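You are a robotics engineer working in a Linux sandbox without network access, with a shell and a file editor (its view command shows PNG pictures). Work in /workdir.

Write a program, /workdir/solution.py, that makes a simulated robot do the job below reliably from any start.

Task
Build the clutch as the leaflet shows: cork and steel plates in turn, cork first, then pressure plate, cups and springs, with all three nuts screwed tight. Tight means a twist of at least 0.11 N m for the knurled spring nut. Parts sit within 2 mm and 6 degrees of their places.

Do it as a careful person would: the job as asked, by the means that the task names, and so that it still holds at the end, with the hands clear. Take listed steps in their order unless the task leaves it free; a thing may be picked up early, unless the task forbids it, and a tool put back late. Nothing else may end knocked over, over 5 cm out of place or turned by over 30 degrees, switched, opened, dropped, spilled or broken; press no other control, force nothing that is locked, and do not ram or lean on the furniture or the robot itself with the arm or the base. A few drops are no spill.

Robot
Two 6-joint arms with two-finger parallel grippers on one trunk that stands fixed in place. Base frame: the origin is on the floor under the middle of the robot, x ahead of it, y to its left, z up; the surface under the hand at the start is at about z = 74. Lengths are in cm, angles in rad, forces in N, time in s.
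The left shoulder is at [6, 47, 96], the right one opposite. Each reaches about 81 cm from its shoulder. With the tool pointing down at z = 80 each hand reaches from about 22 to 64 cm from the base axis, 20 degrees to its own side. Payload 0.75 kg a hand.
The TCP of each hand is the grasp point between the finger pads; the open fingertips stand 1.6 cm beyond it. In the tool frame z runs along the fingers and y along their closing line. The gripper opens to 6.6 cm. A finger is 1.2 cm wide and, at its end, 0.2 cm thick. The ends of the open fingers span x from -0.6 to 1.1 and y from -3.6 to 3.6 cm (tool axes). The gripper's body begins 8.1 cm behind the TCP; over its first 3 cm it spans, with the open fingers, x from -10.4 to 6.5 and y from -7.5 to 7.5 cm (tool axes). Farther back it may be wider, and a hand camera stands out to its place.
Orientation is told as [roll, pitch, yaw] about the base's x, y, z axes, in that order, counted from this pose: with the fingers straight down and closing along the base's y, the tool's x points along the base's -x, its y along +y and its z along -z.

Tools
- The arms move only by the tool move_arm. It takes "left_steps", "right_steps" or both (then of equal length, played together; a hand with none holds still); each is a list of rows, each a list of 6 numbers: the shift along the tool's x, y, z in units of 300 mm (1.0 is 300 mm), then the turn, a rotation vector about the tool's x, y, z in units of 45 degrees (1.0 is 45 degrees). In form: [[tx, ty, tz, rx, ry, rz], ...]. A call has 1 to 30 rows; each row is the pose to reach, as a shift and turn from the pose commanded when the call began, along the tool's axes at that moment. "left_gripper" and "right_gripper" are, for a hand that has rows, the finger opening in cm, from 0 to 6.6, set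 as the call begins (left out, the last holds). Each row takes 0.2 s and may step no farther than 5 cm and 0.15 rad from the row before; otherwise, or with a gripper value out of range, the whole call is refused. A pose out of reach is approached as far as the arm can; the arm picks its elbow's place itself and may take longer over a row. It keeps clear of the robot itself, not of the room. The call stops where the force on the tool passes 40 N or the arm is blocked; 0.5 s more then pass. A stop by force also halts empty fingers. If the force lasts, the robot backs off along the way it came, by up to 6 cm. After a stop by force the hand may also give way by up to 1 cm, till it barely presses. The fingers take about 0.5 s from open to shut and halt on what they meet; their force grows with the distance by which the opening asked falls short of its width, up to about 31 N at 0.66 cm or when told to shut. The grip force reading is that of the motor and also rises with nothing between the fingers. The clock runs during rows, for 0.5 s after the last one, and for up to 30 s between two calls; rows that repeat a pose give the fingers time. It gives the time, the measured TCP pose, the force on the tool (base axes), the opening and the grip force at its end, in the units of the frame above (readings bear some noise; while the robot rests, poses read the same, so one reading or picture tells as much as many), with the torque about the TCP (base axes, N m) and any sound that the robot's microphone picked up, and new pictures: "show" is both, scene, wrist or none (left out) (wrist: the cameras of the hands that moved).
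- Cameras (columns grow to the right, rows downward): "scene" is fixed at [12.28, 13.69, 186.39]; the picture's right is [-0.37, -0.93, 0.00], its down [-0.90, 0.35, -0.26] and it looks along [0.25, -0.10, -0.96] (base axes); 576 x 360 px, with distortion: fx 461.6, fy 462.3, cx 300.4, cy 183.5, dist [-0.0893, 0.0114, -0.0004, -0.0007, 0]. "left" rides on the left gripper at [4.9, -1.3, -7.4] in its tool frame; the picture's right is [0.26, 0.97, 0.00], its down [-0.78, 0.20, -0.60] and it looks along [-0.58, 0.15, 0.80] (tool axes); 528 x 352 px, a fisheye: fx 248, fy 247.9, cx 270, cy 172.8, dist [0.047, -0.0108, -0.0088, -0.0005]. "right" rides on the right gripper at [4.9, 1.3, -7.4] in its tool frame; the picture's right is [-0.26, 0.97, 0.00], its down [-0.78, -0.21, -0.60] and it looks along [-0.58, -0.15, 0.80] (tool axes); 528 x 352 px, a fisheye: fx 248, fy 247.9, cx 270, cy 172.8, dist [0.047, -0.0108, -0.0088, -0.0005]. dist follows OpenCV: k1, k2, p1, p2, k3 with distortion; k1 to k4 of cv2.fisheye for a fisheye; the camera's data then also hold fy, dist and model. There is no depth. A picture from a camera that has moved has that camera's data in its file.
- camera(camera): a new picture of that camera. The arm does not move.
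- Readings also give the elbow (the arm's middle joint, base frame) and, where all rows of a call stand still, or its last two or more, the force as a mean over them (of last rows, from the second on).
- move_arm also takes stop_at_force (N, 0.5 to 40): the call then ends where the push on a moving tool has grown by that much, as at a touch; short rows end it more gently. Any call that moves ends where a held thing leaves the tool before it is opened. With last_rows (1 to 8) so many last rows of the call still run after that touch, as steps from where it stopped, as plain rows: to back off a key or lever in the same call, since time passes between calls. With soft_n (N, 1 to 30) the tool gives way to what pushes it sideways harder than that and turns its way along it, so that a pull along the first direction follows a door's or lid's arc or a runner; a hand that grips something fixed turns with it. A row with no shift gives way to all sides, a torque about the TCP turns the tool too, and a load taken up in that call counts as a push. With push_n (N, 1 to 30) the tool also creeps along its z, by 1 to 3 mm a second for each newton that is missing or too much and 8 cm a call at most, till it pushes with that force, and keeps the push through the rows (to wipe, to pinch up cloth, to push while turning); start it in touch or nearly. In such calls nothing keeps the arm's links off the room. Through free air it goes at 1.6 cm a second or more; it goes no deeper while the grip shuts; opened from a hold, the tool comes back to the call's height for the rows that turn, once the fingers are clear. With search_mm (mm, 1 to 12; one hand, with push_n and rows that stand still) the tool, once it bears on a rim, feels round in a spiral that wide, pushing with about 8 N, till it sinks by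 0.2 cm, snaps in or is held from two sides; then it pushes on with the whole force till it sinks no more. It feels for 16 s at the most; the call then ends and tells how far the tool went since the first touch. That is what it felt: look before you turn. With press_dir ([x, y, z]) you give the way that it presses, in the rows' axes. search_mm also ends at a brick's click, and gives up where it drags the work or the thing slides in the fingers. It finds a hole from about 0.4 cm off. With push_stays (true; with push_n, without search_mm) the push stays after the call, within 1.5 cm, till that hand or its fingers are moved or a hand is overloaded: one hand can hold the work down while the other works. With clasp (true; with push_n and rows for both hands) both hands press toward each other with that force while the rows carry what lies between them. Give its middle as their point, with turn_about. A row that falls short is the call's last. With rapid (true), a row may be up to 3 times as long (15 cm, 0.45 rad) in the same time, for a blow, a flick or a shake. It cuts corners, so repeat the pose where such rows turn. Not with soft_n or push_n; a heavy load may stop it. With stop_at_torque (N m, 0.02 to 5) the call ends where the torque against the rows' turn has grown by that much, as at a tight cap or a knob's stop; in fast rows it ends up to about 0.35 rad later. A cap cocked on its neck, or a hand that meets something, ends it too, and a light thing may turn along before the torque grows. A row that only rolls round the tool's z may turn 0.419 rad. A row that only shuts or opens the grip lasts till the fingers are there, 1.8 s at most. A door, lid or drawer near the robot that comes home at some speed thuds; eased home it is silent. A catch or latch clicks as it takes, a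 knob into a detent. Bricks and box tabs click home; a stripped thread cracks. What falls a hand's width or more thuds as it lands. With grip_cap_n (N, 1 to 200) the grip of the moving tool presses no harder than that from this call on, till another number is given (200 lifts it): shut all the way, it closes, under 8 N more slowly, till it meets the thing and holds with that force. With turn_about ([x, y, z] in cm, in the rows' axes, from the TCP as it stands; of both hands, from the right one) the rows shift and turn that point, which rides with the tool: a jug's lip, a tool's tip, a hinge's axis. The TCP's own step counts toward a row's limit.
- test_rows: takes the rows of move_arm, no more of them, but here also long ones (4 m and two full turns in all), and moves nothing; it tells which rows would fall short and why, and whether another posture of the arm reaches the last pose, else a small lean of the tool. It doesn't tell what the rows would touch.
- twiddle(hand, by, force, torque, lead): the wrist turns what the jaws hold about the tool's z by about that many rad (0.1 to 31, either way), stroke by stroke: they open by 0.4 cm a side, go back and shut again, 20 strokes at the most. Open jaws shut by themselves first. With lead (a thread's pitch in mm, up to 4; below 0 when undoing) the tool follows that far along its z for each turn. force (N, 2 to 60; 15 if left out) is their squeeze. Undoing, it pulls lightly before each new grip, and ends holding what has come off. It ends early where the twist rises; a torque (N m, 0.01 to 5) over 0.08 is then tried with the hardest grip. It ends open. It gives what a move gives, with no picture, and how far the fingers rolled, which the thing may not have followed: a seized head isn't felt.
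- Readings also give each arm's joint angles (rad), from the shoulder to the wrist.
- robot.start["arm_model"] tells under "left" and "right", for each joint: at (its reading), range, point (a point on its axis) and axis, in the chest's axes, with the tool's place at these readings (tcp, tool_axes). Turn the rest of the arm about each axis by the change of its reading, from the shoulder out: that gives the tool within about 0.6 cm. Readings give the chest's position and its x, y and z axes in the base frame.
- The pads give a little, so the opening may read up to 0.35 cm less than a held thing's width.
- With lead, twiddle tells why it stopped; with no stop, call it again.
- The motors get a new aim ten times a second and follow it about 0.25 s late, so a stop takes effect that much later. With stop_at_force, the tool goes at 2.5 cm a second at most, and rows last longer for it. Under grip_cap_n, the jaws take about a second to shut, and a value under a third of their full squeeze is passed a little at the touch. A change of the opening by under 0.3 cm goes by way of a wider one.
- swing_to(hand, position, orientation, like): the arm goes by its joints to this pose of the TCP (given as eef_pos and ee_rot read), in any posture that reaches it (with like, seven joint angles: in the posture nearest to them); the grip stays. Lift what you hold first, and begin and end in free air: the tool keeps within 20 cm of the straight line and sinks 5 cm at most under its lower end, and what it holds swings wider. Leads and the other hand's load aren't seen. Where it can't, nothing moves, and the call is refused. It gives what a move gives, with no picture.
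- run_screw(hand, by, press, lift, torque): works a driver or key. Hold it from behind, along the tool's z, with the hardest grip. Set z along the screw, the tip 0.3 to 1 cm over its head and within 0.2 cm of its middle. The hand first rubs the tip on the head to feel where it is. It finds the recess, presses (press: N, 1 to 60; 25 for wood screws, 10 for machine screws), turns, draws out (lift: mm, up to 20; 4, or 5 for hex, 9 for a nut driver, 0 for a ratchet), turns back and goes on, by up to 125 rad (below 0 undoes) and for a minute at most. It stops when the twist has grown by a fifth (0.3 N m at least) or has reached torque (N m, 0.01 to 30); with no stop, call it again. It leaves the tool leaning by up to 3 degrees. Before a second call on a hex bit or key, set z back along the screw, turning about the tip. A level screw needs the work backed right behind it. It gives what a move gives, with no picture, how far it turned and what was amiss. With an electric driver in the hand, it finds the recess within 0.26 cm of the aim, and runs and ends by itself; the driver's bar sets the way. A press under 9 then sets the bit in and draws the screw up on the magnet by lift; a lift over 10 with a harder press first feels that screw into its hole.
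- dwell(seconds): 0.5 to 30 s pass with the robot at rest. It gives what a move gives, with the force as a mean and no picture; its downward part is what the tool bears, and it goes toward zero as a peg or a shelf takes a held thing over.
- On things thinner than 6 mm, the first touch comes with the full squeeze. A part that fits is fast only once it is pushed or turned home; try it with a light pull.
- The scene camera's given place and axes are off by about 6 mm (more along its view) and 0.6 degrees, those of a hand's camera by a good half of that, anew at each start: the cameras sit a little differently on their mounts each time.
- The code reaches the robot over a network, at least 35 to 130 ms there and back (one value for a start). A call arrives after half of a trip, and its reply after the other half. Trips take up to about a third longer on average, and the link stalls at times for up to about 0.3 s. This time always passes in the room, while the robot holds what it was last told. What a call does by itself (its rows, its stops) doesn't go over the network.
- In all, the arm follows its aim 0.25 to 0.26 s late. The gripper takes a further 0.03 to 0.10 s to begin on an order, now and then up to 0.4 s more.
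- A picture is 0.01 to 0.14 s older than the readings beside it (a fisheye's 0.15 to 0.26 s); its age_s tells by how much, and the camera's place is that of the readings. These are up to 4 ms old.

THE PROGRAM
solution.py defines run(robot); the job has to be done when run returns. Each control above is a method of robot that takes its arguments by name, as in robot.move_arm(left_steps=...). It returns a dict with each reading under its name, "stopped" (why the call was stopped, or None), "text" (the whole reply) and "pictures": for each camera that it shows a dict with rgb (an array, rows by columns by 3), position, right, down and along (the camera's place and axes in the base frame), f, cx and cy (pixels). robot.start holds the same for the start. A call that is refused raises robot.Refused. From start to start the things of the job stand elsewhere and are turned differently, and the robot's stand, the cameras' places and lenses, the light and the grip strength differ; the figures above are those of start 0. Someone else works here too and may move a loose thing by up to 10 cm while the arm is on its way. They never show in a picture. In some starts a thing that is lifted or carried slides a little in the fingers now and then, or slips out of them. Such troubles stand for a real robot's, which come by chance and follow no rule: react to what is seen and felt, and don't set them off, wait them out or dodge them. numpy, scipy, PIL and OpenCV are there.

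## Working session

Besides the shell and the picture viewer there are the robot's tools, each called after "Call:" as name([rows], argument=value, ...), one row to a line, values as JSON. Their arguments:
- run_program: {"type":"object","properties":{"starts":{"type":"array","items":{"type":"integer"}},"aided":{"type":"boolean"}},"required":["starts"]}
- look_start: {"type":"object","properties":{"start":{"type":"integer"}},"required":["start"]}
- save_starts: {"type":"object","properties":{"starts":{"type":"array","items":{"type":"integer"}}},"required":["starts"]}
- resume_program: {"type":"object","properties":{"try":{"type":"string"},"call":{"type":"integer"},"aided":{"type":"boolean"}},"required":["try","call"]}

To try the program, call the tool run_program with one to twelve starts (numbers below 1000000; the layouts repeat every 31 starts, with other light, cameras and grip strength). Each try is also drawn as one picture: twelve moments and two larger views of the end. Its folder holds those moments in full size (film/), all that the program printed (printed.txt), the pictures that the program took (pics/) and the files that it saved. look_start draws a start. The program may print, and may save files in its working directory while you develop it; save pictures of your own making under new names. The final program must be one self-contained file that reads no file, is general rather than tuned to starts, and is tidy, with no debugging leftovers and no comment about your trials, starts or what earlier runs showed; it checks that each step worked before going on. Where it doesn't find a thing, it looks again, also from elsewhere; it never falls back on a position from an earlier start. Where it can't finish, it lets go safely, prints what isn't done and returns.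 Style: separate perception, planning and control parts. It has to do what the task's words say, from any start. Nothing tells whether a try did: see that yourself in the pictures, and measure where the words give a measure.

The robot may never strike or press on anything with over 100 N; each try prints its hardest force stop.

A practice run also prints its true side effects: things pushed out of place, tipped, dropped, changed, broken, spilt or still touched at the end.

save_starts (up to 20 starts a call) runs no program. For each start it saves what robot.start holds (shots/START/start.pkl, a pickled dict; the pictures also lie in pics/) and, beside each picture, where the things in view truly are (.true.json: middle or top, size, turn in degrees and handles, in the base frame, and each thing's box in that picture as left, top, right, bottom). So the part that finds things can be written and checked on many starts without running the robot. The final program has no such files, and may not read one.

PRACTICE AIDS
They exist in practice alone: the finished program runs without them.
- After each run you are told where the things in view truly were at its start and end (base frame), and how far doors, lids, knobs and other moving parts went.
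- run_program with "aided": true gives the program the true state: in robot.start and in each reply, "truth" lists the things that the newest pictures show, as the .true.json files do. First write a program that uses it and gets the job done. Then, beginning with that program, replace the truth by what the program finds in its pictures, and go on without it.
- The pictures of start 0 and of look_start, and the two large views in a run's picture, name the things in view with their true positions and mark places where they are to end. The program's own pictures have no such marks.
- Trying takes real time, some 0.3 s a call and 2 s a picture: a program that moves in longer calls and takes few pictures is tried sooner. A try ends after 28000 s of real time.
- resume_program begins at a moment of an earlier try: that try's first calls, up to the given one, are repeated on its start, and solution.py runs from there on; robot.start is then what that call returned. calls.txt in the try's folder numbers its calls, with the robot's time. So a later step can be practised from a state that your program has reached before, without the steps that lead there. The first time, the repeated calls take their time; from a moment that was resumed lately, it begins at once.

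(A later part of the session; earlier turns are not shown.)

Call:
run_program(starts=[392,393,394,396,397,398,399,400,402,379,388,376], aided=true)

```text
start 392: the program ran to its end; ended at 1391 s after 787 calls; force stops 0; side effects: none; picture: runs/034_start392/film.png
truly, at the start (base frame, cm): clutch basket middle [38.0, 4.2, 78.3], turned 172.0 degrees; cork plate middle [43.2, 26.7, 76.5], turned -80.0 degrees; steel plate middle [41.7, -19.7, 76.4], turned -104.0 degrees; cork plate middle [56.8, 26.9, 76.5], turned -68.0 degrees; steel plate middle [41.7, -33.5, 76.4], turned -85.0 degrees; cork plate middle [43.0, 40.5, 76.5], turned -95.0 degrees; steel plate middle [55.3, -33.5, 76.4], turned -110.0 degrees; cork plate middle [56.6, 40.7, 76.5], turned -74.0 degrees; pressure plate middle [49.0, -28.6, 77.2], turned -78.0 degrees; spring cup middle [31.1, 16.2, 75.0], turned -94.0 degrees; clutch spring middle [48.7, -0.4, 75.5], turned -16.0 degrees; spring cup middle [59.1, 7.3, 75.0], turned 169.0 degrees; clutch spring middle [30.4, 21.0, 75.5], turned -113.0 degrees; spring cup middle [59.2, -2.8, 75.0], turned -83.0 degrees; clutch spring middle [63.6, -22.3, 75.5], turned 36.0 degrees; knurled spring nut middle [30.4, -22.1, 74.8], turned 112.0 degrees
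truly, at the end (base frame, cm): clutch basket middle [37.8, 4.2, 78.3], turned 173.0 degrees; cork plate middle [37.8, 4.2, 78.8], turned -127.0 degrees; cork plate middle [37.8, 4.2, 79.3], turned -7.0 degrees; cork plate middle [37.8, 4.2, 78.3], turned -127.0 degrees; cork plate middle [37.8, 4.2, 79.8], turned -127.0 degrees; pressure plate middle [37.8, 4.1, 80.8], turned 172.0 degrees; spring cup middle [37.5, 2.1, 79.6], turned -89.0 degrees; clutch spring middle [36.1, 5.4, 80.2], turned 1.0 degrees; spring cup middle [39.7, 4.9, 79.6], turned 85.0 degrees; clutch spring middle [37.5, 2.1, 80.2], turned -126.0 degrees; spring cup middle [36.1, 5.4, 79.6], turned -116.0 degrees; clutch spring middle [39.7, 4.9, 80.2], turned 55.0 degrees; knurled spring nut middle [36.1, 5.4, 82.5], turned 74.0 degrees; knurled spring nut middle [37.5, 2.1, 82.5], turned 142.0 degrees; knurled spring nut middle [39.7, 5.0, 82.5], turned -96.0 degrees; clutch parts board middle [49.9, 30.6, 75.1], turned -89.0 degrees
The clutch is built, and all three nuts are tight.

start 393: the program ran to its end; ended at 1489 s after 796 calls; force stops 0; side effects: none; picture: runs/034_start393/film.png
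truly, at the start (base frame, cm): clutch basket middle [55.0, 28.9, 78.3], turned -98.0 degrees; cork plate middle [46.8, 54.9, 76.5], turned -78.0 degrees; steel plate middle [45.6, 2.7, 76.4], turned -99.0 degrees; cork plate middle [60.4, 55.6, 76.5], turned -66.0 degrees; steel plate middle [46.7, -11.0, 76.4], turned -80.0 degrees; cork plate middle [46.0, 68.6, 76.5], turned -93.0 degrees; steel plate middle [60.3, -9.9, 76.4], turned -105.0 degrees; cork plate middle [59.6, 69.4, 76.5], turned -72.0 degrees; pressure plate middle [45.6, -11.5, 77.3], turned -40.0 degrees; spring cup middle [37.1, 30.2, 75.0], turned -142.0 degrees; clutch spring middle [65.7, 26.5, 75.5], turned -9.0 degrees; spring cup middle [41.8, 42.8, 76.4], turned 110.0 degrees; clutch spring middle [41.1, 20.0, 75.5], turned -156.0 degrees; spring cup middle [35.6, 58.5, 75.0], turned -151.0 degrees; clutch spring middle [56.0, 11.3, 76.9], turned -61.0 degrees; knurled spring nut middle [42.4, 31.2, 74.8], turned -174.0 degrees
truly, at the end (base frame, cm): clutch basket middle [54.5, 29.0, 78.3], turned -100.0 degrees; cork plate middle [54.5, 29.0, 79.3], turned -40.0 degrees; cork plate middle [54.5, 29.0, 79.8], turned -40.0 degrees; pressure plate middle [54.5, 29.0, 80.8], turned -100.0 degrees; spring cup middle [56.5, 28.7, 79.6], turned -137.0 degrees; clutch spring middle [53.1, 27.4, 80.2], turned -175.0 degrees; spring cup middle [53.1, 27.4, 79.6], turned 129.0 degrees; clutch spring middle [56.5, 28.6, 80.2], turned -141.0 degrees; spring cup middle [53.7, 31.0, 79.6], turned 152.0 degrees; clutch spring middle [53.8, 31.0, 80.2], turned -62.0 degrees; knurled spring nut middle [53.7, 31.0, 82.5], turned -159.0 degrees; knurled spring nut middle [53.1, 27.4, 82.5],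 turned -119.0 degrees; knurled spring nut middle [56.5, 28.7, 82.5], turned -92.0 degrees; folded blue t-shirt middle [55.9, -48.4, 76.9], turned -89.0 degrees; clutch parts board middle [53.4, 59.0, 75.1], turned -87.0 degrees; folded blue t-shirt middle [57.6, -47.9, 74.9], turned -91.0 degrees
Setback: the steel plate is not where it was
Setback: a part slipped out of the fingers
Setback: a part slipped out of the fingers
The clutch is built, and all three nuts are tight.

start 394: the program ran to its end; ended at 1383 s after 765 calls; force stops 0; side effects: none; picture: runs/034_start394/film.png
truly, at the start (base frame, cm): clutch basket middle [38.4, 12.9, 78.3], turned -10.0 degrees; cork plate middle [42.4, 38.9, 76.5], turned -84.0 degrees; steel plate middle [38.9, -10.9, 76.4], turned -105.0 degrees; cork plate middle [55.9, 38.3, 76.5], turned -72.0 degrees; steel plate middle [38.6, -24.7, 76.4], turned -88.0 degrees; cork plate middle [43.0, 52.7, 76.5], turned -99.0 degrees; steel plate middle [52.2, -24.9, 76.4], turned -111.0 degrees; cork plate middle [56.6, 52.1, 76.5], turned -78.0 degrees; pressure plate middle [42.5, -6.3, 77.1], turned -122.0 degrees; spring cup middle [48.7, 26.4, 76.4], turned 81.0 degrees; clutch spring middle [64.0, 22.3, 75.5], turned 159.0 degrees; spring cup middle [53.2, 23.2, 75.0], turned -30.0 degrees; clutch spring middle [53.2, 9.7, 75.5], turned -59.0 degrees; spring cup middle [59.3, 18.6, 75.0], turned 170.0 degrees; clutch spring middle [61.0, 1.9, 74.6], turned 98.0 degrees; knurled spring nut middle [54.1, 17.1, 74.8], turned -89.0 degrees
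truly, at the end (base frame, cm): clutch basket middle [38.4, 12.7, 78.3], turned -12.0 degrees; cork plate middle [38.4, 12.7, 79.8], turned -72.0 degrees; pressure plate middle [38.4, 12.7, 80.8], turned 108.0 degrees; spring cup middle [38.8, 14.8, 79.6], turned 39.0 degrees; clutch spring middle [36.4, 12.1, 80.2], turned 128.0 degrees; spring cup middle [36.4, 12.1, 79.6], turned -26.0 degrees; clutch spring middle [38.8, 14.7, 80.2], turned -74.0 degrees; spring cup middle [39.9, 11.3, 79.6], turned 158.0 degrees; clutch spring middle [39.9, 11.3, 80.2], turned 139.0 degrees; knurled spring nut middle [36.4, 12.1, 82.5], turned -106.0 degrees; knurled spring nut middle [40.0, 11.4, 82.5], turned -88.0 degrees; knurled spring nut middle [38.8, 14.8, 82.5], turned 96.0 degrees; clutch parts board middle [49.3, 42.4, 75.1], turned -93.0 degrees; folded blue t-shirt middle [50.9, -63.4, 76.9], turned -89.0 degrees; folded blue t-shirt middle [52.6, -62.9, 74.9], turned -91.0 degrees
Setback: a part slipped out of the fingers
Setback: the fingers missed the spring
Setback: the fingers missed the spring
The clutch is built, and all three nuts are tight.

start 396: the program ran to its end; ended at 1354 s after 781 calls; force stops 0; side effects: none; picture: runs/034_start396/film.png
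truly, at the start (base frame, cm): clutch basket middle [50.7, 17.8, 78.3], turned -89.0 degrees; cork plate middle [34.8, 45.4, 76.5], turned -88.0 degrees; steel plate middle [36.7, -4.7, 76.4], turned -104.0 degrees; cork plate middle [48.3, 43.8, 76.5], turned -76.0 degrees; steel plate middle [36.7, -18.5, 76.4], turned -85.0 degrees; cork plate middle [36.5, 59.1, 76.5], turned -103.0 degrees; steel plate middle [50.3, -18.5, 76.4], turned -110.0 degrees; cork plate middle [50.0, 57.5, 76.5], turned -82.0 degrees; pressure plate middle [35.0, -13.3, 77.3], turned -177.0 degrees; spring cup middle [61.4, 45.9, 75.0], turned 43.0 degrees; clutch spring middle [36.6, 15.9, 75.5], turned 135.0 degrees; spring cup middle [43.2, 32.7, 76.4], turned -123.0 degrees; clutch spring middle [38.6, 34.3, 76.9], turned 152.0 degrees; spring cup middle [28.4, 19.0, 75.0], turned 3.0 degrees; clutch spring middle [59.4, -4.5, 75.5], turned -122.0 degrees; knurled spring nut middle [61.4, -8.2, 74.8], turned -27.0 degrees
truly, at the end (base frame, cm): clutch basket middle [50.3, 17.9, 78.3], turned -92.0 degrees; cork plate middle [50.2, 17.9, 79.8], turned 148.0 degrees; pressure plate middle [50.3, 18.0, 80.8], turned -92.0 degrees; spring cup middle [49.2, 16.2, 79.6], turned -48.0 degrees; clutch spring middle [52.4, 17.9, 80.2], turned 146.0 degrees; spring cup middle [52.4, 17.9, 79.6], turned -141.0 degrees; clutch spring middle [49.3, 19.8, 80.2], turned 103.0 degrees; spring cup middle [49.3, 19.8, 79.6], turned -4.0 degrees; clutch spring middle [49.1, 16.2, 80.2], turned 169.0 degrees; knurled spring nut middle [49.3, 19.8, 82.5], turned 10.0 degrees; knurled spring nut middle [52.4, 17.9, 82.5], turned -24.0 degrees; knurled spring nut middle [49.2, 16.1, 82.5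], turned -97.0 degrees; clutch parts board middle [42.0, 48.4, 75.1], turned -97.0 degrees; folded blue t-shirt middle [45.9, -58.4, 76.9], turned -89.0 degrees; folded blue t-shirt middle [47.6, -57.9, 74.9], turned -91.0 degrees
Setback: a part slipped out of the fingers
The clutch is built, and all three nuts are tight.

start 397: the program ran to its end; ended at 1687 s after 892 calls; force stops 0; side effects: none; picture: runs/034_start397/film.png
truly, at the start (base frame, cm): clutch basket middle [53.8, 24.4, 78.3], turned -96.0 degrees; cork plate middle [38.4, 49.3, 76.5], turned -81.0 degrees; steel plate middle [43.6, -3.7, 76.4], turned -103.0 degrees; cork plate middle [52.0, 49.4, 76.5], turned -69.0 degrees; steel plate middle [43.8, -17.5, 76.4], turned -84.0 degrees; cork plate middle [38.3, 63.1, 76.5], turned -96.0 degrees; steel plate middle [57.4, -17.3, 76.4], turned -109.0 degrees; cork plate middle [51.9, 63.2, 76.5], turned -75.0 degrees; pressure plate middle [51.8, -13.1, 77.3], turned 52.0 degrees; spring cup middle [38.8, 39.1, 76.4], turned 4.0 degrees; clutch spring middle [56.4, 35.0, 74.6], turned -179.0 degrees; spring cup middle [30.7, 39.8, 75.0], turned 132.0 degrees; clutch spring middle [32.2, 22.1, 75.5], turned 2.0 degrees; spring cup middle [31.6, 30.9, 75.0], turned -147.0 degrees; clutch spring middle [32.4, 14.7, 75.5], turned -37.0 degrees; knurled spring nut middle [30.5, -8.3, 74.8], turned 139.0 degrees
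truly, at the end (base frame, cm): clutch basket middle [53.4, 24.5, 78.3], turned -98.0 degrees; cork plate middle [53.4, 24.4, 79.8], turned 142.0 degrees; pressure plate middle [53.4, 24.5, 80.8], turned 142.0 degrees; spring cup middle [52.1, 22.9, 79.6], turned 39.0 degrees; clutch spring middle [52.0, 22.9, 80.2], turned -130.0 degrees; spring cup middle [52.6, 26.4, 79.6], turned 92.0 degrees; clutch spring middle [52.6, 26.4, 80.2], turned 17.0 degrees; spring cup middle [55.4, 24.2, 79.6], turned -142.0 degrees; clutch spring middle [55.4, 24.2, 80.2], turned -20.0 degrees; knurled spring nut middle [52.6, 26.4, 82.5], turned 169.0 degrees; knurled spring nut middle [52.1, 22.8, 82.5], turned -177.0 degrees; knurled spring nut middle [55.5, 24.2, 82.5], turned -12.0 degrees; clutch parts board middle [45.2, 53.1, 75.1], turned -90.0 degrees; folded blue t-shirt middle [50.9, -53.4, 76.9], turned -89.0 degrees; folded blue t-shirt middle [52.6, -52.9, 74.9], turned -91.0 degrees
The clutch is built, and all three nuts are tight.

start 398: the program ran to its end; ended at 1512 s after 823 calls; force stops 0; side effects: none; picture: runs/034_start398/film.png
truly, at the start (base frame, cm): clutch basket middle [45.9, 20.2, 78.3], turned -90.0 degrees; cork plate middle [34.7, 42.6, 76.5], turned -82.0 degrees; steel plate middle [37.8, -4.0, 76.4], turned -104.0 degrees; cork plate middle [48.3, 42.5, 76.5], turned -70.0 degrees; steel plate middle [37.7, -17.8, 76.4], turned -86.0 degrees; cork plate middle [34.9, 56.4, 76.5], turned -97.0 degrees; steel plate middle [51.3, -17.9, 76.4], turned -110.0 degrees; cork plate middle [48.5, 56.3, 76.5], turned -76.0 degrees; pressure plate middle [40.1, -17.3, 77.3], turned -126.0 degrees; spring cup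 middle [27.3, 23.2, 75.0], turned 30.0 degrees; clutch spring middle [49.3, 65.6, 75.5], turned -96.0 degrees; spring cup middle [35.9, 25.2, 75.0], turned 96.0 degrees; clutch spring middle [56.1, 18.2, 75.5], turned 66.0 degrees; spring cup middle [56.4, 14.7, 75.0], turned -3.0 degrees; clutch spring middle [50.2, 7.7, 76.9], turned 115.0 degrees; knurled spring nut middle [26.7, 10.6, 74.8], turned 116.0 degrees
truly, at the end (base frame, cm): clutch basket middle [45.8, 20.4, 78.3], turned -90.0 degrees; cork plate middle [45.8, 20.3, 79.8], turned 150.0 degrees; pressure plate middle [45.8, 20.4, 80.8], turned 30.0 degrees; spring cup middle [47.9, 20.4, 79.6], turned 41.0 degrees; clutch spring middle [47.9, 20.4, 80.2], turned -159.0 degrees; spring cup middle [44.8, 22.2, 79.6], turned 94.0 degrees; spring cup middle [44.7, 18.5, 79.6], turned -65.0 degrees; clutch spring middle [44.7, 18.5, 80.2], turned 111.0 degrees; knurled spring nut middle [47.9, 20.4, 82.5], turned 144.0 degrees; knurled spring nut middle [44.8, 18.5, 82.5], turned -148.0 degrees; knurled spring nut middle [44.7, 22.2, 82.5], turned 138.0 degrees; clutch parts board middle [41.6, 46.3, 75.1], turned -91.0 degrees; folded blue t-shirt middle [45.9, -58.4, 76.9], turned -89.0 degrees; folded blue t-shirt middle [47.6, -57.9, 74.9], turned -91.0 degrees
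Setback: a part slipped out of the fingers
Setback: a part slipped out of the fingers
The clutch is built, and all three nuts are tight.

start 399: the program ran to its end; ended at 1306 s after 777 calls; force stops 0; side effects: none; picture: runs/034_start399/film.png
truly, at the start (base frame, cm): clutch basket middle [53.9, 3.5, 78.3], turned -90.0 degrees; cork plate middle [43.3, 28.7, 76.5], turned -77.0 degrees; steel plate middle [41.3, -19.6, 76.4], turned -102.0 degrees; cork plate middle [56.9, 29.7, 76.5], turned -65.0 degrees; steel plate middle [41.8, -33.4, 76.4], turned -85.0 degrees; cork plate middle [42.3, 42.4, 76.5], turned -92.0 degrees; steel plate middle [55.4, -32.9, 76.4], turned -108.0 degrees; cork plate middle [55.8, 43.5, 76.5], turned -71.0 degrees; pressure plate middle [54.2, -22.8, 76.9], turned 100.0 degrees; spring cup middle [36.0, 17.9, 74.9], turned -51.0 degrees; clutch spring middle [42.7, 16.6, 76.9], turned 84.0 degrees; spring cup middle [32.1, 0.4, 75.0], turned -49.0 degrees; clutch spring middle [33.7, 25.7, 75.5], turned 110.0 degrees; spring cup middle [30.6, -6.3, 75.0], turned 162.0 degrees; clutch spring middle [38.3, -0.1, 75.5], turned -159.0 degrees; knurled spring nut middle [41.6, -3.0, 74.8], turned -149.0 degrees
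truly, at the end (base frame, cm): clutch basket middle [53.4, 3.7, 78.3], turned -90.0 degrees; cork plate middle [53.4, 3.7, 78.8], turned -150.0 degrees; cork plate middle [53.4, 3.7, 79.3], turned -30.0 degrees; cork plate middle [53.4, 3.7, 79.8], turned 90.0 degrees; cork plate middle [53.5, 3.7, 78.3], turned -150.0 degrees; pressure plate middle [53.4, 3.7, 80.8], turned 28.0 degrees; spring cup middle [52.3, 1.9, 79.6], turned 180.0 degrees; clutch spring middle [52.4, 5.6, 80.2], turned 79.0 degrees; spring cup middle [52.4, 5.6, 79.6], turned -34.0 degrees; clutch spring middle [52.3, 1.9, 80.2], turned 166.0 degrees; spring cup middle [55.5, 3.7, 79.6], turned -156.0 degrees; clutch spring middle [55.4, 3.7, 80.2], turned -122.0 degrees; knurled spring nut middle [55.5, 3.7, 82.5], turned -109.0 degrees; knurled spring nut middle [52.4, 1.9, 82.5], turned -86.0 degrees; knurled spring nut middle [52.4, 5.6, 82.5], turned -88.0 degrees; clutch parts board middle [49.8, 33.0, 75.1], turned -86.0 degrees
Setback: a part slipped out of the fingers
The clutch is built, and all three nuts are tight.

start 400: the program ran to its end; ended at 1491 s after 791 calls; force stops 0; side effects: none; picture: runs/034_start400/film.png
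truly, at the start (base frame, cm): clutch basket middle [39.7, 19.8, 78.3], turned 175.0 degrees; cork plate middle [35.2, 43.2, 76.5], turned -81.0 degrees; steel plate middle [36.7, -4.7, 76.4], turned -104.0 degrees; cork plate middle [48.8, 43.2, 76.5], turned -69.0 degrees; steel plate middle [36.7, -18.5, 76.4], turned -87.0 degrees; cork plate middle [35.2, 57.0, 76.5], turned -96.0 degrees; steel plate middle [50.3, -18.5, 76.4], turned -110.0 degrees; cork plate middle [48.8, 57.0, 76.5], turned -75.0 degrees; pressure plate middle [48.5, -4.3, 77.1], turned -17.0 degrees; spring cup middle [28.7, 11.2, 75.0], turned -101.0 degrees; clutch spring middle [26.2, 33.1, 75.5], turned 88.0 degrees; spring cup middle [34.8, 33.6, 76.4], turned -168.0 degrees; clutch spring middle [56.7, 14.8, 75.5], turned 130.0 degrees; spring cup middle [28.6, 18.8, 75.0], turned 39.0 degrees; clutch spring middle [40.4, 9.7, 75.5], turned 130.0 degrees; knurled spring nut middle [28.0, -13.8, 74.8], turned -57.0 degrees
truly, at the end (base frame, cm): clutch basket middle [39.5, 20.1, 78.3], turned 174.0 degrees; cork plate middle [39.5, 20.1, 79.8], turned 174.0 degrees; pressure plate middle [39.5, 20.1, 80.8], turned -66.0 degrees; spring cup middle [39.2, 18.0, 79.6], turned -95.0 degrees; clutch spring middle [41.3, 20.9, 80.2], turned 75.0 degrees; spring cup middle [41.4, 20.9, 79.6], turned -162.0 degrees; clutch spring middle [37.8, 21.3, 80.2], turned 114.0 degrees; spring cup middle [37.8, 21.3, 79.6], turned 45.0 degrees; clutch spring middle [39.3, 18.0, 80.2], turned 136.0 degrees; knurled spring nut middle [41.4, 20.9, 82.5], turned -27.0 degrees; knurled spring nut middle [39.3, 18.0, 82.5], turned -100.0 degrees; knurled spring nut middle [37.8, 21.3, 82.5],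 turned -25.0 degrees; clutch parts board middle [42.0, 47.0, 75.1], turned -90.0 degrees; folded blue t-shirt middle [45.9, -58.4, 76.9], turned -89.0 degrees; folded blue t-shirt middle [47.6, -57.9, 74.9], turned -91.0 degrees
The clutch is built, and all three nuts are tight.

start 402: the program ran to its end; ended at 1505 s after 811 calls; force stops 0; side effects: none; picture: runs/034_start402/film.png
truly, at the start (base frame, cm): clutch basket middle [50.4, 13.2, 78.3], turned -88.0 degrees; cork plate middle [41.5, 42.3, 76.5], turned -88.0 degrees; steel plate middle [42.7, -13.0, 76.4], turned -106.0 degrees; cork plate middle [55.0, 40.6, 76.5], turned -76.0 degrees; steel plate middle [42.3, -26.8, 76.4], turned -89.0 degrees; cork plate middle [43.2, 56.0, 76.5], turned -103.0 degrees; steel plate middle [55.9, -27.2, 76.4], turned -112.0 degrees; cork plate middle [56.7, 54.3, 76.5], turned -82.0 degrees; pressure plate middle [58.2, -16.6, 77.0], turned 82.0 degrees; spring cup middle [39.3, 22.8, 75.0], turned -55.0 degrees; spring cup middle [33.7, 22.9, 75.0], turned 28.0 degrees; spring cup middle [31.1, 8.1, 75.0], turned 91.0 degrees; clutch spring middle [54.5, -2.6, 76.9], turned -139.0 degrees; knurled spring nut middle [31.9, -23.7, 74.8], turned -62.0 degrees; knurled spring nut middle [31.7, -3.1, 74.8], turned -99.0 degrees; knurled spring nut middle [30.3, 13.6, 74.8], turned 47.0 degrees
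truly, at the end (base frame, cm): clutch basket middle [50.2, 13.2, 78.3], turned -88.0 degrees; cork plate middle [50.2, 13.2, 78.3], turned -148.0 degrees; cork plate middle [50.2, 13.2, 79.3], turned 152.0 degrees; cork plate middle [50.2, 13.2, 78.8], turned 92.0 degrees; cork plate middle [50.3, 13.2, 79.8], turned -148.0 degrees; pressure plate middle [50.2, 13.2, 80.8], turned 32.0 degrees; spring cup middle [49.1, 15.0, 79.6], turned -57.0 degrees; clutch spring middle [52.3, 13.3, 80.2], turned 113.0 degrees; spring cup middle [49.2, 11.4, 79.6], turned -16.0 degrees; clutch spring middle [49.2, 11.4, 80.2], turned 55.0 degrees; spring cup middle [52.3, 13.3, 79.6], turned -2.0 degrees; clutch spring middle [49.1, 15.1, 80.2], turned -98.0 degrees; knurled spring nut middle [49.3, 11.4, 82.5], turned -104.0 degrees; knurled spring nut middle [52.3, 13.3, 82.5], turned -69.0 degrees; knurled spring nut middle [49.1, 15.0, 82.5], turned 59.0 degrees; clutch parts board middle [48.6, 45.3, 75.1], turned -97.0 degrees
Setback: a part slipped out of the fingers
The clutch is built, and all three nuts are tight.

start 379: the program ran to its end; ended at 1561 s after 871 calls; force stops 0; side effects: none; picture: runs/034_start379/film.png
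truly, at the start (base frame, cm): clutch basket middle [52.8, 13.7, 78.3], turned 27.0 degrees; cork plate middle [51.7, 37.7, 76.5], turned -81.0 degrees; steel plate middle [51.7, -9.7, 76.4], turned -104.0 degrees; cork plate middle [65.3, 37.7, 76.5], turned -69.0 degrees; steel plate middle [51.7, -23.5, 76.4], turned -87.0 degrees; cork plate middle [51.7, 51.5, 76.5], turned -96.0 degrees; steel plate middle [65.3, -23.5, 76.4], turned -110.0 degrees; cork plate middle [65.3, 51.5, 76.5], turned -75.0 degrees; pressure plate middle [59.4, -14.1, 77.0], turned 107.0 degrees; spring cup middle [42.6, 40.9, 75.0], turned 69.0 degrees; clutch spring middle [70.7, 23.6, 75.5], turned -68.0 degrees; spring cup middle [66.0, 9.4, 75.0], turned 15.0 degrees; clutch spring middle [58.5, 25.9, 76.9], turned 177.0 degrees; spring cup middle [67.3, 23.8, 75.0], turned -161.0 degrees; clutch spring middle [69.2, -8.7, 76.9], turned -91.0 degrees; knurled spring nut middle [43.4, -1.1, 74.7], turned 92.0 degrees
truly, at the end (base frame, cm): clutch basket middle [49.0, 15.2, 78.3], turned 35.0 degrees; cork plate middle [49.0, 15.1, 79.8], turned -85.0 degrees; pressure plate middle [48.9, 15.2, 80.8], turned 36.0 degrees; spring cup middle [47.7, 16.9, 79.6], turned 57.0 degrees; clutch spring middle [48.1, 13.3, 80.2], turned -79.0 degrees; spring cup middle [51.0, 15.4, 79.6], turned 63.0 degrees; spring cup middle [48.0, 13.3, 79.6], turned 126.0 degrees; clutch spring middle [51.0, 15.4, 80.2], turned -110.0 degrees; knurled spring nut middle [48.1, 13.3, 82.5], turned -87.0 degrees; knurled spring nut middle [47.8, 16.9, 82.5], turned -113.0 degrees; knurled spring nut middle [51.1, 15.3, 82.5], turned -19.0 degrees; clutch parts board middle [58.5, 41.6, 75.1],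 turned -90.0 degrees; folded blue t-shirt middle [60.9, -63.4, 76.9], turned -89.0 degrees; folded blue t-shirt middle [62.6, -62.9, 74.9], turned -91.0 degrees
The clutch is built, and all three nuts are tight.

start 388: the program ran to its end; ended at 1796 s after 923 calls; force stops 0; side effects: none; picture: runs/034_start388/film.png
truly, at the start (base frame, cm): clutch basket middle [51.5, 14.0, 78.3], turned -90.0 degrees; cork plate middle [41.7, 37.7, 76.5], turned -81.0 degrees; steel plate middle [39.7, -13.0, 76.4], turned -97.0 degrees; cork plate middle [55.3, 37.7, 76.5], turned -69.0 degrees; steel plate middle [41.5, -26.7, 76.4], turned -80.0 degrees; cork plate middle [41.7, 51.5, 76.5], turned -96.0 degrees; steel plate middle [55.0, -25.0, 76.4], turned -103.0 degrees; cork plate middle [55.3, 51.5, 76.5], turned -75.0 degrees; pressure plate middle [55.1, -14.5, 77.0], turned 44.0 degrees; spring cup middle [32.3, 53.9, 75.0], turned -56.0 degrees; clutch spring middle [63.7, 6.5, 75.5], turned -176.0 degrees; spring cup middle [56.3, 25.5, 76.4], turned -159.0 degrees; clutch spring middle [37.9, 7.4, 75.5], turned 126.0 degrees; spring cup middle [40.1, 22.5, 75.0], turned -156.0 degrees; clutch spring middle [41.2, 18.9, 75.5], turned 148.0 degrees; knurled spring nut middle [37.2, 13.5, 74.8], turned -166.0 degrees
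truly, at the end (base frame, cm): clutch basket middle [49.6, 15.6, 78.3], turned -101.0 degrees; cork plate middle [49.6, 15.5, 79.8], turned -41.0 degrees; pressure plate middle [49.6, 15.6, 80.8], turned 18.0 degrees; spring cup middle [48.9, 17.6, 79.6], turned -116.0 degrees; clutch spring middle [48.2, 14.0, 80.2], turned -164.0 degrees; spring cup middle [48.2, 14.0, 79.6], turned 126.0 degrees; clutch spring middle [48.9, 17.6, 80.2], turned 150.0 degrees; spring cup middle [51.6, 15.1, 79.6], turned -172.0 degrees; clutch spring middle [51.6, 15.1, 80.2], turned 143.0 degrees; knurled spring nut middle [51.7, 15.2, 82.5], turned -156.0 degrees; knurled spring nut middle [48.2, 14.0, 82.5], turned -86.0 degrees; knurled spring nut middle [48.9, 17.6, 82.5], turned 115.0 degrees; clutch parts board middle [48.5, 41.5, 75.1], turned -90.0 degrees; folded blue t-shirt middle [50.9, -63.4, 76.9], turned -89.0 degrees; folded blue t-shirt middle [52.6, -62.9, 74.9], turned -91.0 degrees; clutch fittings board middle [46.9, -15.9, 75.1], turned -83.0 degrees
Setback: a part slipped out of the fingers
Setback: a part slipped out of the fingers
The clutch is built, and all three nuts are tight.

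start 376: the program ran to its end; ended at 1534 s after 826 calls; force stops 0; side effects: none; picture: runs/034_start376/film.png
truly, at the start (base frame, cm): clutch basket middle [47.0, 24.1, 78.3], turned 108.0 degrees; cork plate middle [40.5, 51.0, 76.5], turned -74.0 degrees; steel plate middle [38.3, -2.6, 76.4], turned -103.0 degrees; cork plate middle [54.0, 52.7, 76.5], turned -62.0 degrees; steel plate middle [38.4, -16.4, 76.4], turned -86.0 degrees; cork plate middle [38.8, 64.7, 76.5], turned -89.0 degrees; steel plate middle [52.0, -16.2, 76.7], turned -109.0 degrees; cork plate middle [52.3, 66.4, 76.5], turned -68.0 degrees; pressure plate middle [49.7, -10.5, 76.8], turned 157.0 degrees; spring cup middle [31.6, 28.0, 75.0], turned 72.0 degrees; clutch spring middle [49.6, 41.0, 76.9], turned 32.0 degrees; spring cup middle [61.7, 18.6, 75.0], turned 60.0 degrees; clutch spring middle [64.1, 29.0, 75.5], turned -151.0 degrees; spring cup middle [67.0, 53.0, 75.0], turned -99.0 degrees; clutch spring middle [58.0, 16.0, 75.5], turned -119.0 degrees; knurled spring nut middle [31.3, 22.8, 74.8], turned 160.0 degrees
truly, at the end (base frame, cm): clutch basket middle [46.8, 24.2, 78.3], turned 107.0 degrees; cork plate middle [46.8, 24.3, 79.8], turned -73.0 degrees; pressure plate middle [46.8, 24.2, 80.8], turned -133.0 degrees; spring cup middle [44.8, 23.6, 79.6], turned 89.0 degrees; clutch spring middle [44.8, 23.6, 80.2], turned -2.0 degrees; spring cup middle [47.2, 26.3, 79.6], turned 35.0 degrees; clutch spring middle [47.2, 26.3, 80.2], turned -170.0 degrees; spring cup middle [48.3, 22.8, 79.6], turned -129.0 degrees; clutch spring middle [48.2, 22.9, 80.2], turned -123.0 degrees; knurled spring nut middle [44.8, 23.6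, 82.5], turned 174.0 degrees; knurled spring nut middle [47.3, 26.3, 82.5], turned -7.0 degrees; knurled spring nut middle [48.3, 22.8, 82.5], turned 50.0 degrees; folded blue t-shirt middle [50.9, -53.4, 76.9], turned -89.0 degrees; clutch parts board middle [46.8, 55.6, 75.1], turned -83.0 degrees; folded blue t-shirt middle [52.6, -52.9, 74.9], turned -91.0 degrees
Setback: the pressure plate slipped out
The clutch is built, and all three nuts are tight.
```

```bash
cd /workdir/dev; cat n3.py | cut -c1-200; python3 n3.py 034 2>&1 | tail -40 | cut -c1-200; cd ..; for s in 393 394 396 398 399 402 388 376; do echo == $s; grep -B1 -E 'SETBACK' <(grep -E 'MOVE|SETBACK|ASIDE' runs/034_start$s/notes.txt) | cut -c1-140; done; grep -h END runs/034_*/notes.txt
```

```text
import pickle,sys,glob,numpy as np
for p in sys.argv[1:]:
    f=open(p+'/log.pkl','rb');n=0;seq={};ff=[];by=0
    while True:
        try: name,kw,r=pickle.load(f)
        except Exception: break
        if isinstance(r,dict):
            for h in('left','right'):
                if 1.2<r[h+'_finger_gap']<1.5 and r[h+'_finger_force']>10: ff.append(r[h+'_finger_force'])
            T=r.get('truth') or [];B=[t for t in T if t['name']=='clutch basket']
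            for t in T:
                if B and 'nut' in t['name'] and 82<t['centre'][2]<83.2:
                    d=np.array(t['centre'][:2])-B[0]['centre'][:2]
                    key=int(round((np.degrees(np.arctan2(d[1],d[0]))-B[0]['yaw']-90)/120))%3
                    seq.setdefault(key,[]).append((n,t['centre'][2],t['yaw']-B[0]['yaw']))
        n+=1
    for k,s in sorted(seq.items()):
        e=[int((s[0][2]-y+180)%360-180) for n,z,y in s if z<82.55];e=[x for i,x in enumerate(e) if i==0 or x!=e[i-1]]
        print(p[5:],k,'grip %.0f'%np.median(ff),'first',s[0],'abs last %d'%((s[-1][2]+180)%360-180),e[:30])
Traceback (most recent call last):
  File "/workdir/dev/n3.py", line 3, in <module>
    f=open(p+'/log.pkl','rb');n=0;seq={};ff=[];by=0
FileNotFoundError: [Errno 2] No such file or directory: '034/log.pkl'
== 393
[166] MOVE steel plate 9.14 right 15 False [60.22 -9.73 75.49] yaw -15.5 lean 4.6
[169] SETBACK the steel plate is not where it was
--
[186] MOVE steel plate 1.10 left 15 True [45.34  2.67 76.41] yaw 154.5 lean 0.2
[195] SETBACK a part slipped out of the fingers
--
[648] MOVE nut 12.07 left 90 False [67.21 14.04 74.77] yaw 2.1 lean 90.0
[661] SETBACK a part slipped out of the fingers
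== 394
[69] MOVE steel plate 2.08 left 22 True [ 38.28 -10.37  76.4 ] yaw -14.2 lean 1.4
[78] SETBACK a part slipped out of the fingers
--
[346] MOVE spring 7.71 left 54 False [60.46  2.42 74.57] yaw 8.9 lean 90.1
[356] SETBACK the fingers missed the spring
[364] MOVE spring 6.89 left -58 False [60.13  2.41 74.69] yaw 7.3 lean 90.0
[372] SETBACK the fingers missed the spring
== 396
[247] MOVE spring cup 0.00 left 0 True [28.07 19.1  75.01] yaw 0.0 lean 0.1
[257] SETBACK a part slipped out of the fingers
== 398
[497] MOVE nut 0.01 left 0 True [27.69  0.24 74.85] yaw -0.0 lean 0.2
[526] SETBACK a part slipped out of the fingers
--
[667] MOVE nut 0.01 left 0 True [27.81  7.39 74.84] yaw 90.0 lean 0.0
[699] SETBACK a part slipped out of the fingers
== 399
[140] MOVE steel plate 2.65 right 30 True [ 41.08 -33.55  76.5 ] yaw 4.7 lean 2.0
[149] SETBACK a part slipped out of the fingers
== 402
[664] MOVE nut 2.26 right -48 True [ 32.24 -23.73  74.8 ] yaw -0.0 lean 0.1
[699] SETBACK a part slipped out of the fingers
== 388
[373] MOVE spring inf None None True [63.72  5.89 75.47] yaw -0.0 lean 0.2
[384] SETBACK a part slipped out of the fingers
--
[416] MOVE nut 0.01 left 0 True [37.17 13.13 74.77] yaw 0.0 lean 0.2
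[445] SETBACK a part slipped out of the fingers
== 376
[218] MOVE pressure plate 2.46 right 15 False [ 50.66 -29.6   74.37] yaw 0.3 lean 0.1
[228] SETBACK the pressure plate slipped out
[826] END sim 1534 real 2030 cpu 72 rss 329
[871] END sim 1561 real 1694 cpu 89 rss 331
[923] END sim 1796 real 2180 cpu 97 rss 322
[787] END sim 1390 real 1702 cpu 53 rss 330
[796] END sim 1489 real 1607 cpu 72 rss 327
[765] END sim 1383 real 1434 cpu 88 rss 333
[781] END sim 1354 real 1363 cpu 78 rss 334
[892] END sim 1687 real 1717 cpu 89 rss 322
[823] END sim 1512 real 1802 cpu 78 rss 322
[777] END sim 1306 real 1416 cpu 49 rss 332
[791] END sim 1491 real 1904 cpu 70 rss 329
[811] END sim 1505 real 1656 cpu 86 rss 321
```

View /workdir/runs/034_start394/film.png

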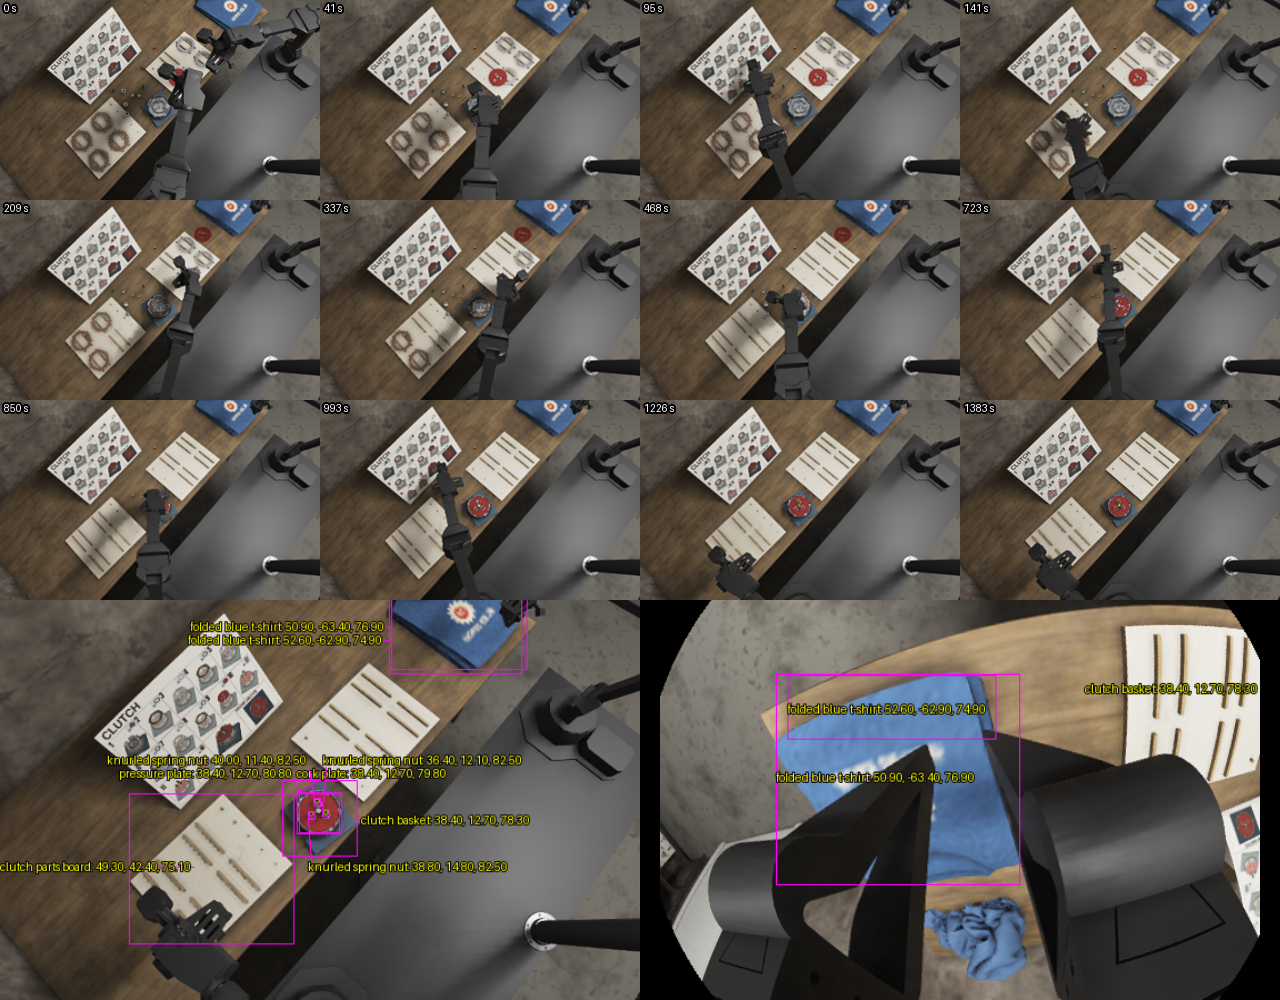

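```bash
cd /workdir; python3 dev/n3.py runs/034_start* | cut -c1-170; awk -F'[][]' '$2>=512 && $2<=532' runs/034_start398/notes.txt | cut -c1-190 | grep -v edge; awk -F'[][]' '$2>=373 && $2<=390' runs/034_start388/notes.txt | cut -c1-190
```

```text
034_start376 0 grip 21 first (386, 83.1, -275.0) abs last 67 [-111, -64, -63, -13, 0, -1, 2, 4, 6, 8, 9, 10, 11, 12, 13, 14, 15, 16, 17, 18]
034_start379 1 grip 26 first (561, 83.1, -104.0) abs last -122 [-49, -46, -1, 6, 8, 9, 10, 11, 13, 14, 15, 16, 17, 18, 19, 18]
034_start388 0 grip 20 first (428, 83.1, -32.0) abs last -55 [-57, -55, -12, -11, 5, 6, 8, 10, 12, 14, 15, 16, 17, 18, 19, 20, 21, 22, 23, 24, 23]
034_start392 2 grip 25 first (641, 83.1, -82.0) abs last -99 [-53, -52, -6, 1, 3, 5, 6, 7, 8, 9, 10, 11, 12, 13, 14, 15, 16, 17]
034_start393 1 grip 27 first (535, 83.1, -40.0) abs last -59 [-51, -50, -4, 7, 8, 10, 11, 12, 13, 14, 15, 16, 17, 18, 19]
034_start394 1 grip 33 first (539, 83.1, -74.0) abs last -94 [-47, -46, -1, 0, 12, 13, 14, 13, 14, 15, 16, 17, 18, 20, 21, 20]
034_start396 0 grip 33 first (659, 82.5, 67.0) abs last 67 [0]
034_start396 1 grip 33 first (533, 83.1, 124.0) abs last 102 [-75, -74, -30, -29, -28, 13, 17, 18, 19, 20, 21, 22, 23, 22]
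034_start396 2 grip 33 first (670, 83.1, 18.0) abs last -29 []
034_start397 0 grip 24 first (434, 83.1, 107.0) abs last 86 [-35, -33, 0, 8, 10, 12, 13, 14, 15, 16, 18, 20, 21]
034_start397 1 grip 24 first (581, 83.1, -72.0) abs last -93 [-54, -10, -9, 7, 9, 11, 12, 14, 15, 16, 17, 19, 20, 21, 22, 21]
034_start397 2 grip 24 first (759, 83.1, -55.0) abs last -79 [-63, -62, -17, -16, 7, 9, 11, 13, 15, 16, 17, 18, 19, 20, 21, 22, 23, 24]
034_start398 0 grip 24 first (368, 83.1, 256.0) abs last -126 [-99, -98, -97, -52, -50, 1, 7, 10, 11, 12, 13, 14, 15, 16, 17, 18, 19, 20, 21, 22, 23, 22]
034_start398 2 grip 24 first (701, 83.1, 268.0) abs last -92 []
034_start399 0 grip 33 first (337, 83.1, 4.0) abs last -19 [-107, -104, -3, 13, 15, 16, 17, 19, 21, 22, 23, 22, 23]
034_start400 0 grip 20 first (471, 82.5, -274.0) abs last 86 [0, -1, 0]
034_start400 1 grip 20 first (481, 83.1, -178.0) abs last 159 [-61, -60, -14, 4, 5, 7, 8, 9, 10, 11, 12, 13, 14, 13, 15, 16, 17, 18, 19, 20, 21, 22, 23, 22, 23, 24, 23]
034_start400 2 grip 20 first (700, 82.5, -123.0) abs last 161 [0, 45, 46, 60, 59, 61, 65, 67, 68, 69, 70, 71, 74, 75, 76]
034_start402 0 grip 30 first (522, 82.5, 18.0) abs last 18 [0]
034_start402 1 grip 30 first (657, 82.5, 146.0) abs last 147 [0, -1]
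034_start402 2 grip 30 first (676, 83.1, -1.0) abs last -16 [-89, -88, -87, -41, -39, 1, 3, 8, 7, 9, 11, 13, 14, 15]
[512] felt in [-0.33  0.05  0.56 -0.  ]
[513] nut turned [-0.23  0.39  1.2   0.8 ] [0.1  0.04 0.08]
[514] nut lifted [ 0.07  0.02 -0.08  0.  ]
[516] held [-0.11  0.02 -0.05 -0.13 -0.41 -0.  ] 0.54 60 gap 1.38 [44.89 22.5  83.08] yaw -13.3 lean 0.3 ('TRUE', [48.0, 20.3, 82.5], 144.0, 0)
[517] held [-0.12 -0.04  0.36 -0.62 -1.22 -0.01] 0.46 60 gap 1.39 [44.75 22.48 83.46] yaw -13.2 lean 1.0 ('TRUE', [48.0, 20.3, 82.5], 144.0, 0)
[517]   basket 0.63 191 [46.03 20.66 74.01] yaw -88.1 lean 0.2 ('TRUE', [45.9, 20.3, 78.3], -89.0, 0)
[517]   in basket [-1.84 -1.19  9.46] yaw 74.9 lean 1.0
[520] lined [ 0.13 -0.02  0.61 -0.  ]
[523] nut down [-0.06 -0.   -0.3   0.  ]
[524] felt in [-0.13  0.02 -0.3   0.01]
[525] nut turned [-0.04  0.1  -0.02  0.81] [0.09 0.13 0.1 ]
[526] STOPPED stopped in row 5 (left hand): the held thing left the tool; the commanded pose is now the measured one
[526] SETBACK a part slipped out of the fingers
[530] suspect nut 0.07 [26.64 42.93 75.4 ] yaw 0.0 lean 0.0
[531] identify nut [28.14 44.77 74.72] yaw 6.5 lean 89.9 0.17 98 ('TRUE', [48.0, 20.3, 82.5], 144.0, 0)
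[531]    there nut 0.17 0.12 0.13
[532]   basket 0.59 270 [46.02 20.65 73.86] yaw -88.2 lean 0.1 ('TRUE', [45.9, 20.3, 78.3], -89.0, 0)
[532]   seat fits [0.41 0.41 0.43]
[532]   seat fit [-1.88 -1.09  9.32] yaw -0.0 lean 1.3 0.54 91
[532]    fill 0.87
[532] LAID nut hang -0.05 [-1.88 -1.09  9.32] yaw -0.0 lean 1.3 want [-1.83 -1.05  9.4 ] yaw 0.0 lean 0.0 ('TRUE', [48.0, 20.3, 82.5], 144.0, 0) ('TRUE', [45.9, 20.3, 78.3], -89.0, 0)
[373]   basket 0.56 265 [51.53 13.52 73.99] yaw -90.4 lean 0.1 ('TRUE', [51.5, 14.0, 78.3], -90.0, 0)
[373]    coils 0.76 0.35
[373]    coils 0.14 0.00
[373] LAID spring hang 0.00 [-1.83 -1.05  6.15] yaw 0.0 lean 0.0 want [-1.83 -1.05  6.15] yaw 0.0 lean 0.0 ('TRUE', [50.5, 15.9, 80.2], 140.0, 0) ('TRUE', [51.5, 14.0, 78.3], -90.0, 0)
[373] SEAT spring sim 733 real 568
[373] MOVE spring inf None None True [63.72  5.89 75.47] yaw -0.0 lean 0.2
[373] MAKE ROOM ('left', array([-1.88,  1.88,  0.  ]))
[374]   basket 0.47 181 [51.45 13.53 73.94] yaw -90.5 lean 0.2 ('TRUE', [51.5, 14.0, 78.3], -90.0, 0)
[376]     edge 0.00 [ 0.08 -0.1  -0.14  0.  ]
[377]     edge -2.78 [-0.21  0.11  0.15  0.  ]
[378]     edge -0.20 [ 0.12  0.01  0.19 -0.  ]
[379] haul 0.00 of 0.00 [0. 0. 0.] 0.018552844781938464 [0.2, -0.2, -0.5] 0.58
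[380] haul 0.57 of 1.50 [-0.19  0.62  0.22] 0.018552844781938464 [17.9, -15.8, -5.8] 0.58
[381] STOPPED stopped in row 7 (left hand): the held thing left the tool; the commanded pose is now the measured one
[384] basket [50.61 13.86 74.16] yaw -93.7 lean 0.3 0.5427343429230543
[384] SETBACK a part slipped out of the fingers
[384] MOVE spring inf None None True [63.72  5.89 75.47] yaw -0.0 lean 0.2
[384] MAKE ROOM ('left', array([-0.97,  1.54,  0.  ]))
[385]   basket 0.60 244 [50.77 13.88 73.99] yaw -93.6 lean 0.2 ('TRUE', [50.8, 14.3, 78.3], -93.0, 0)
[387]     edge -2.32 [-0.02  0.04 -0.17 -0.  ]
[388]     edge -0.39 [-0.01  0.01 -0.03 -0.  ]
[389]     edge -0.15 [ 0.02 -0.04  0.14 -0.  ]
[390] haul 0.00 of 0.00 [0. 0. 0.] 0.05568877437195432 [-1.9, 2.9, 0.4] 0.55
```

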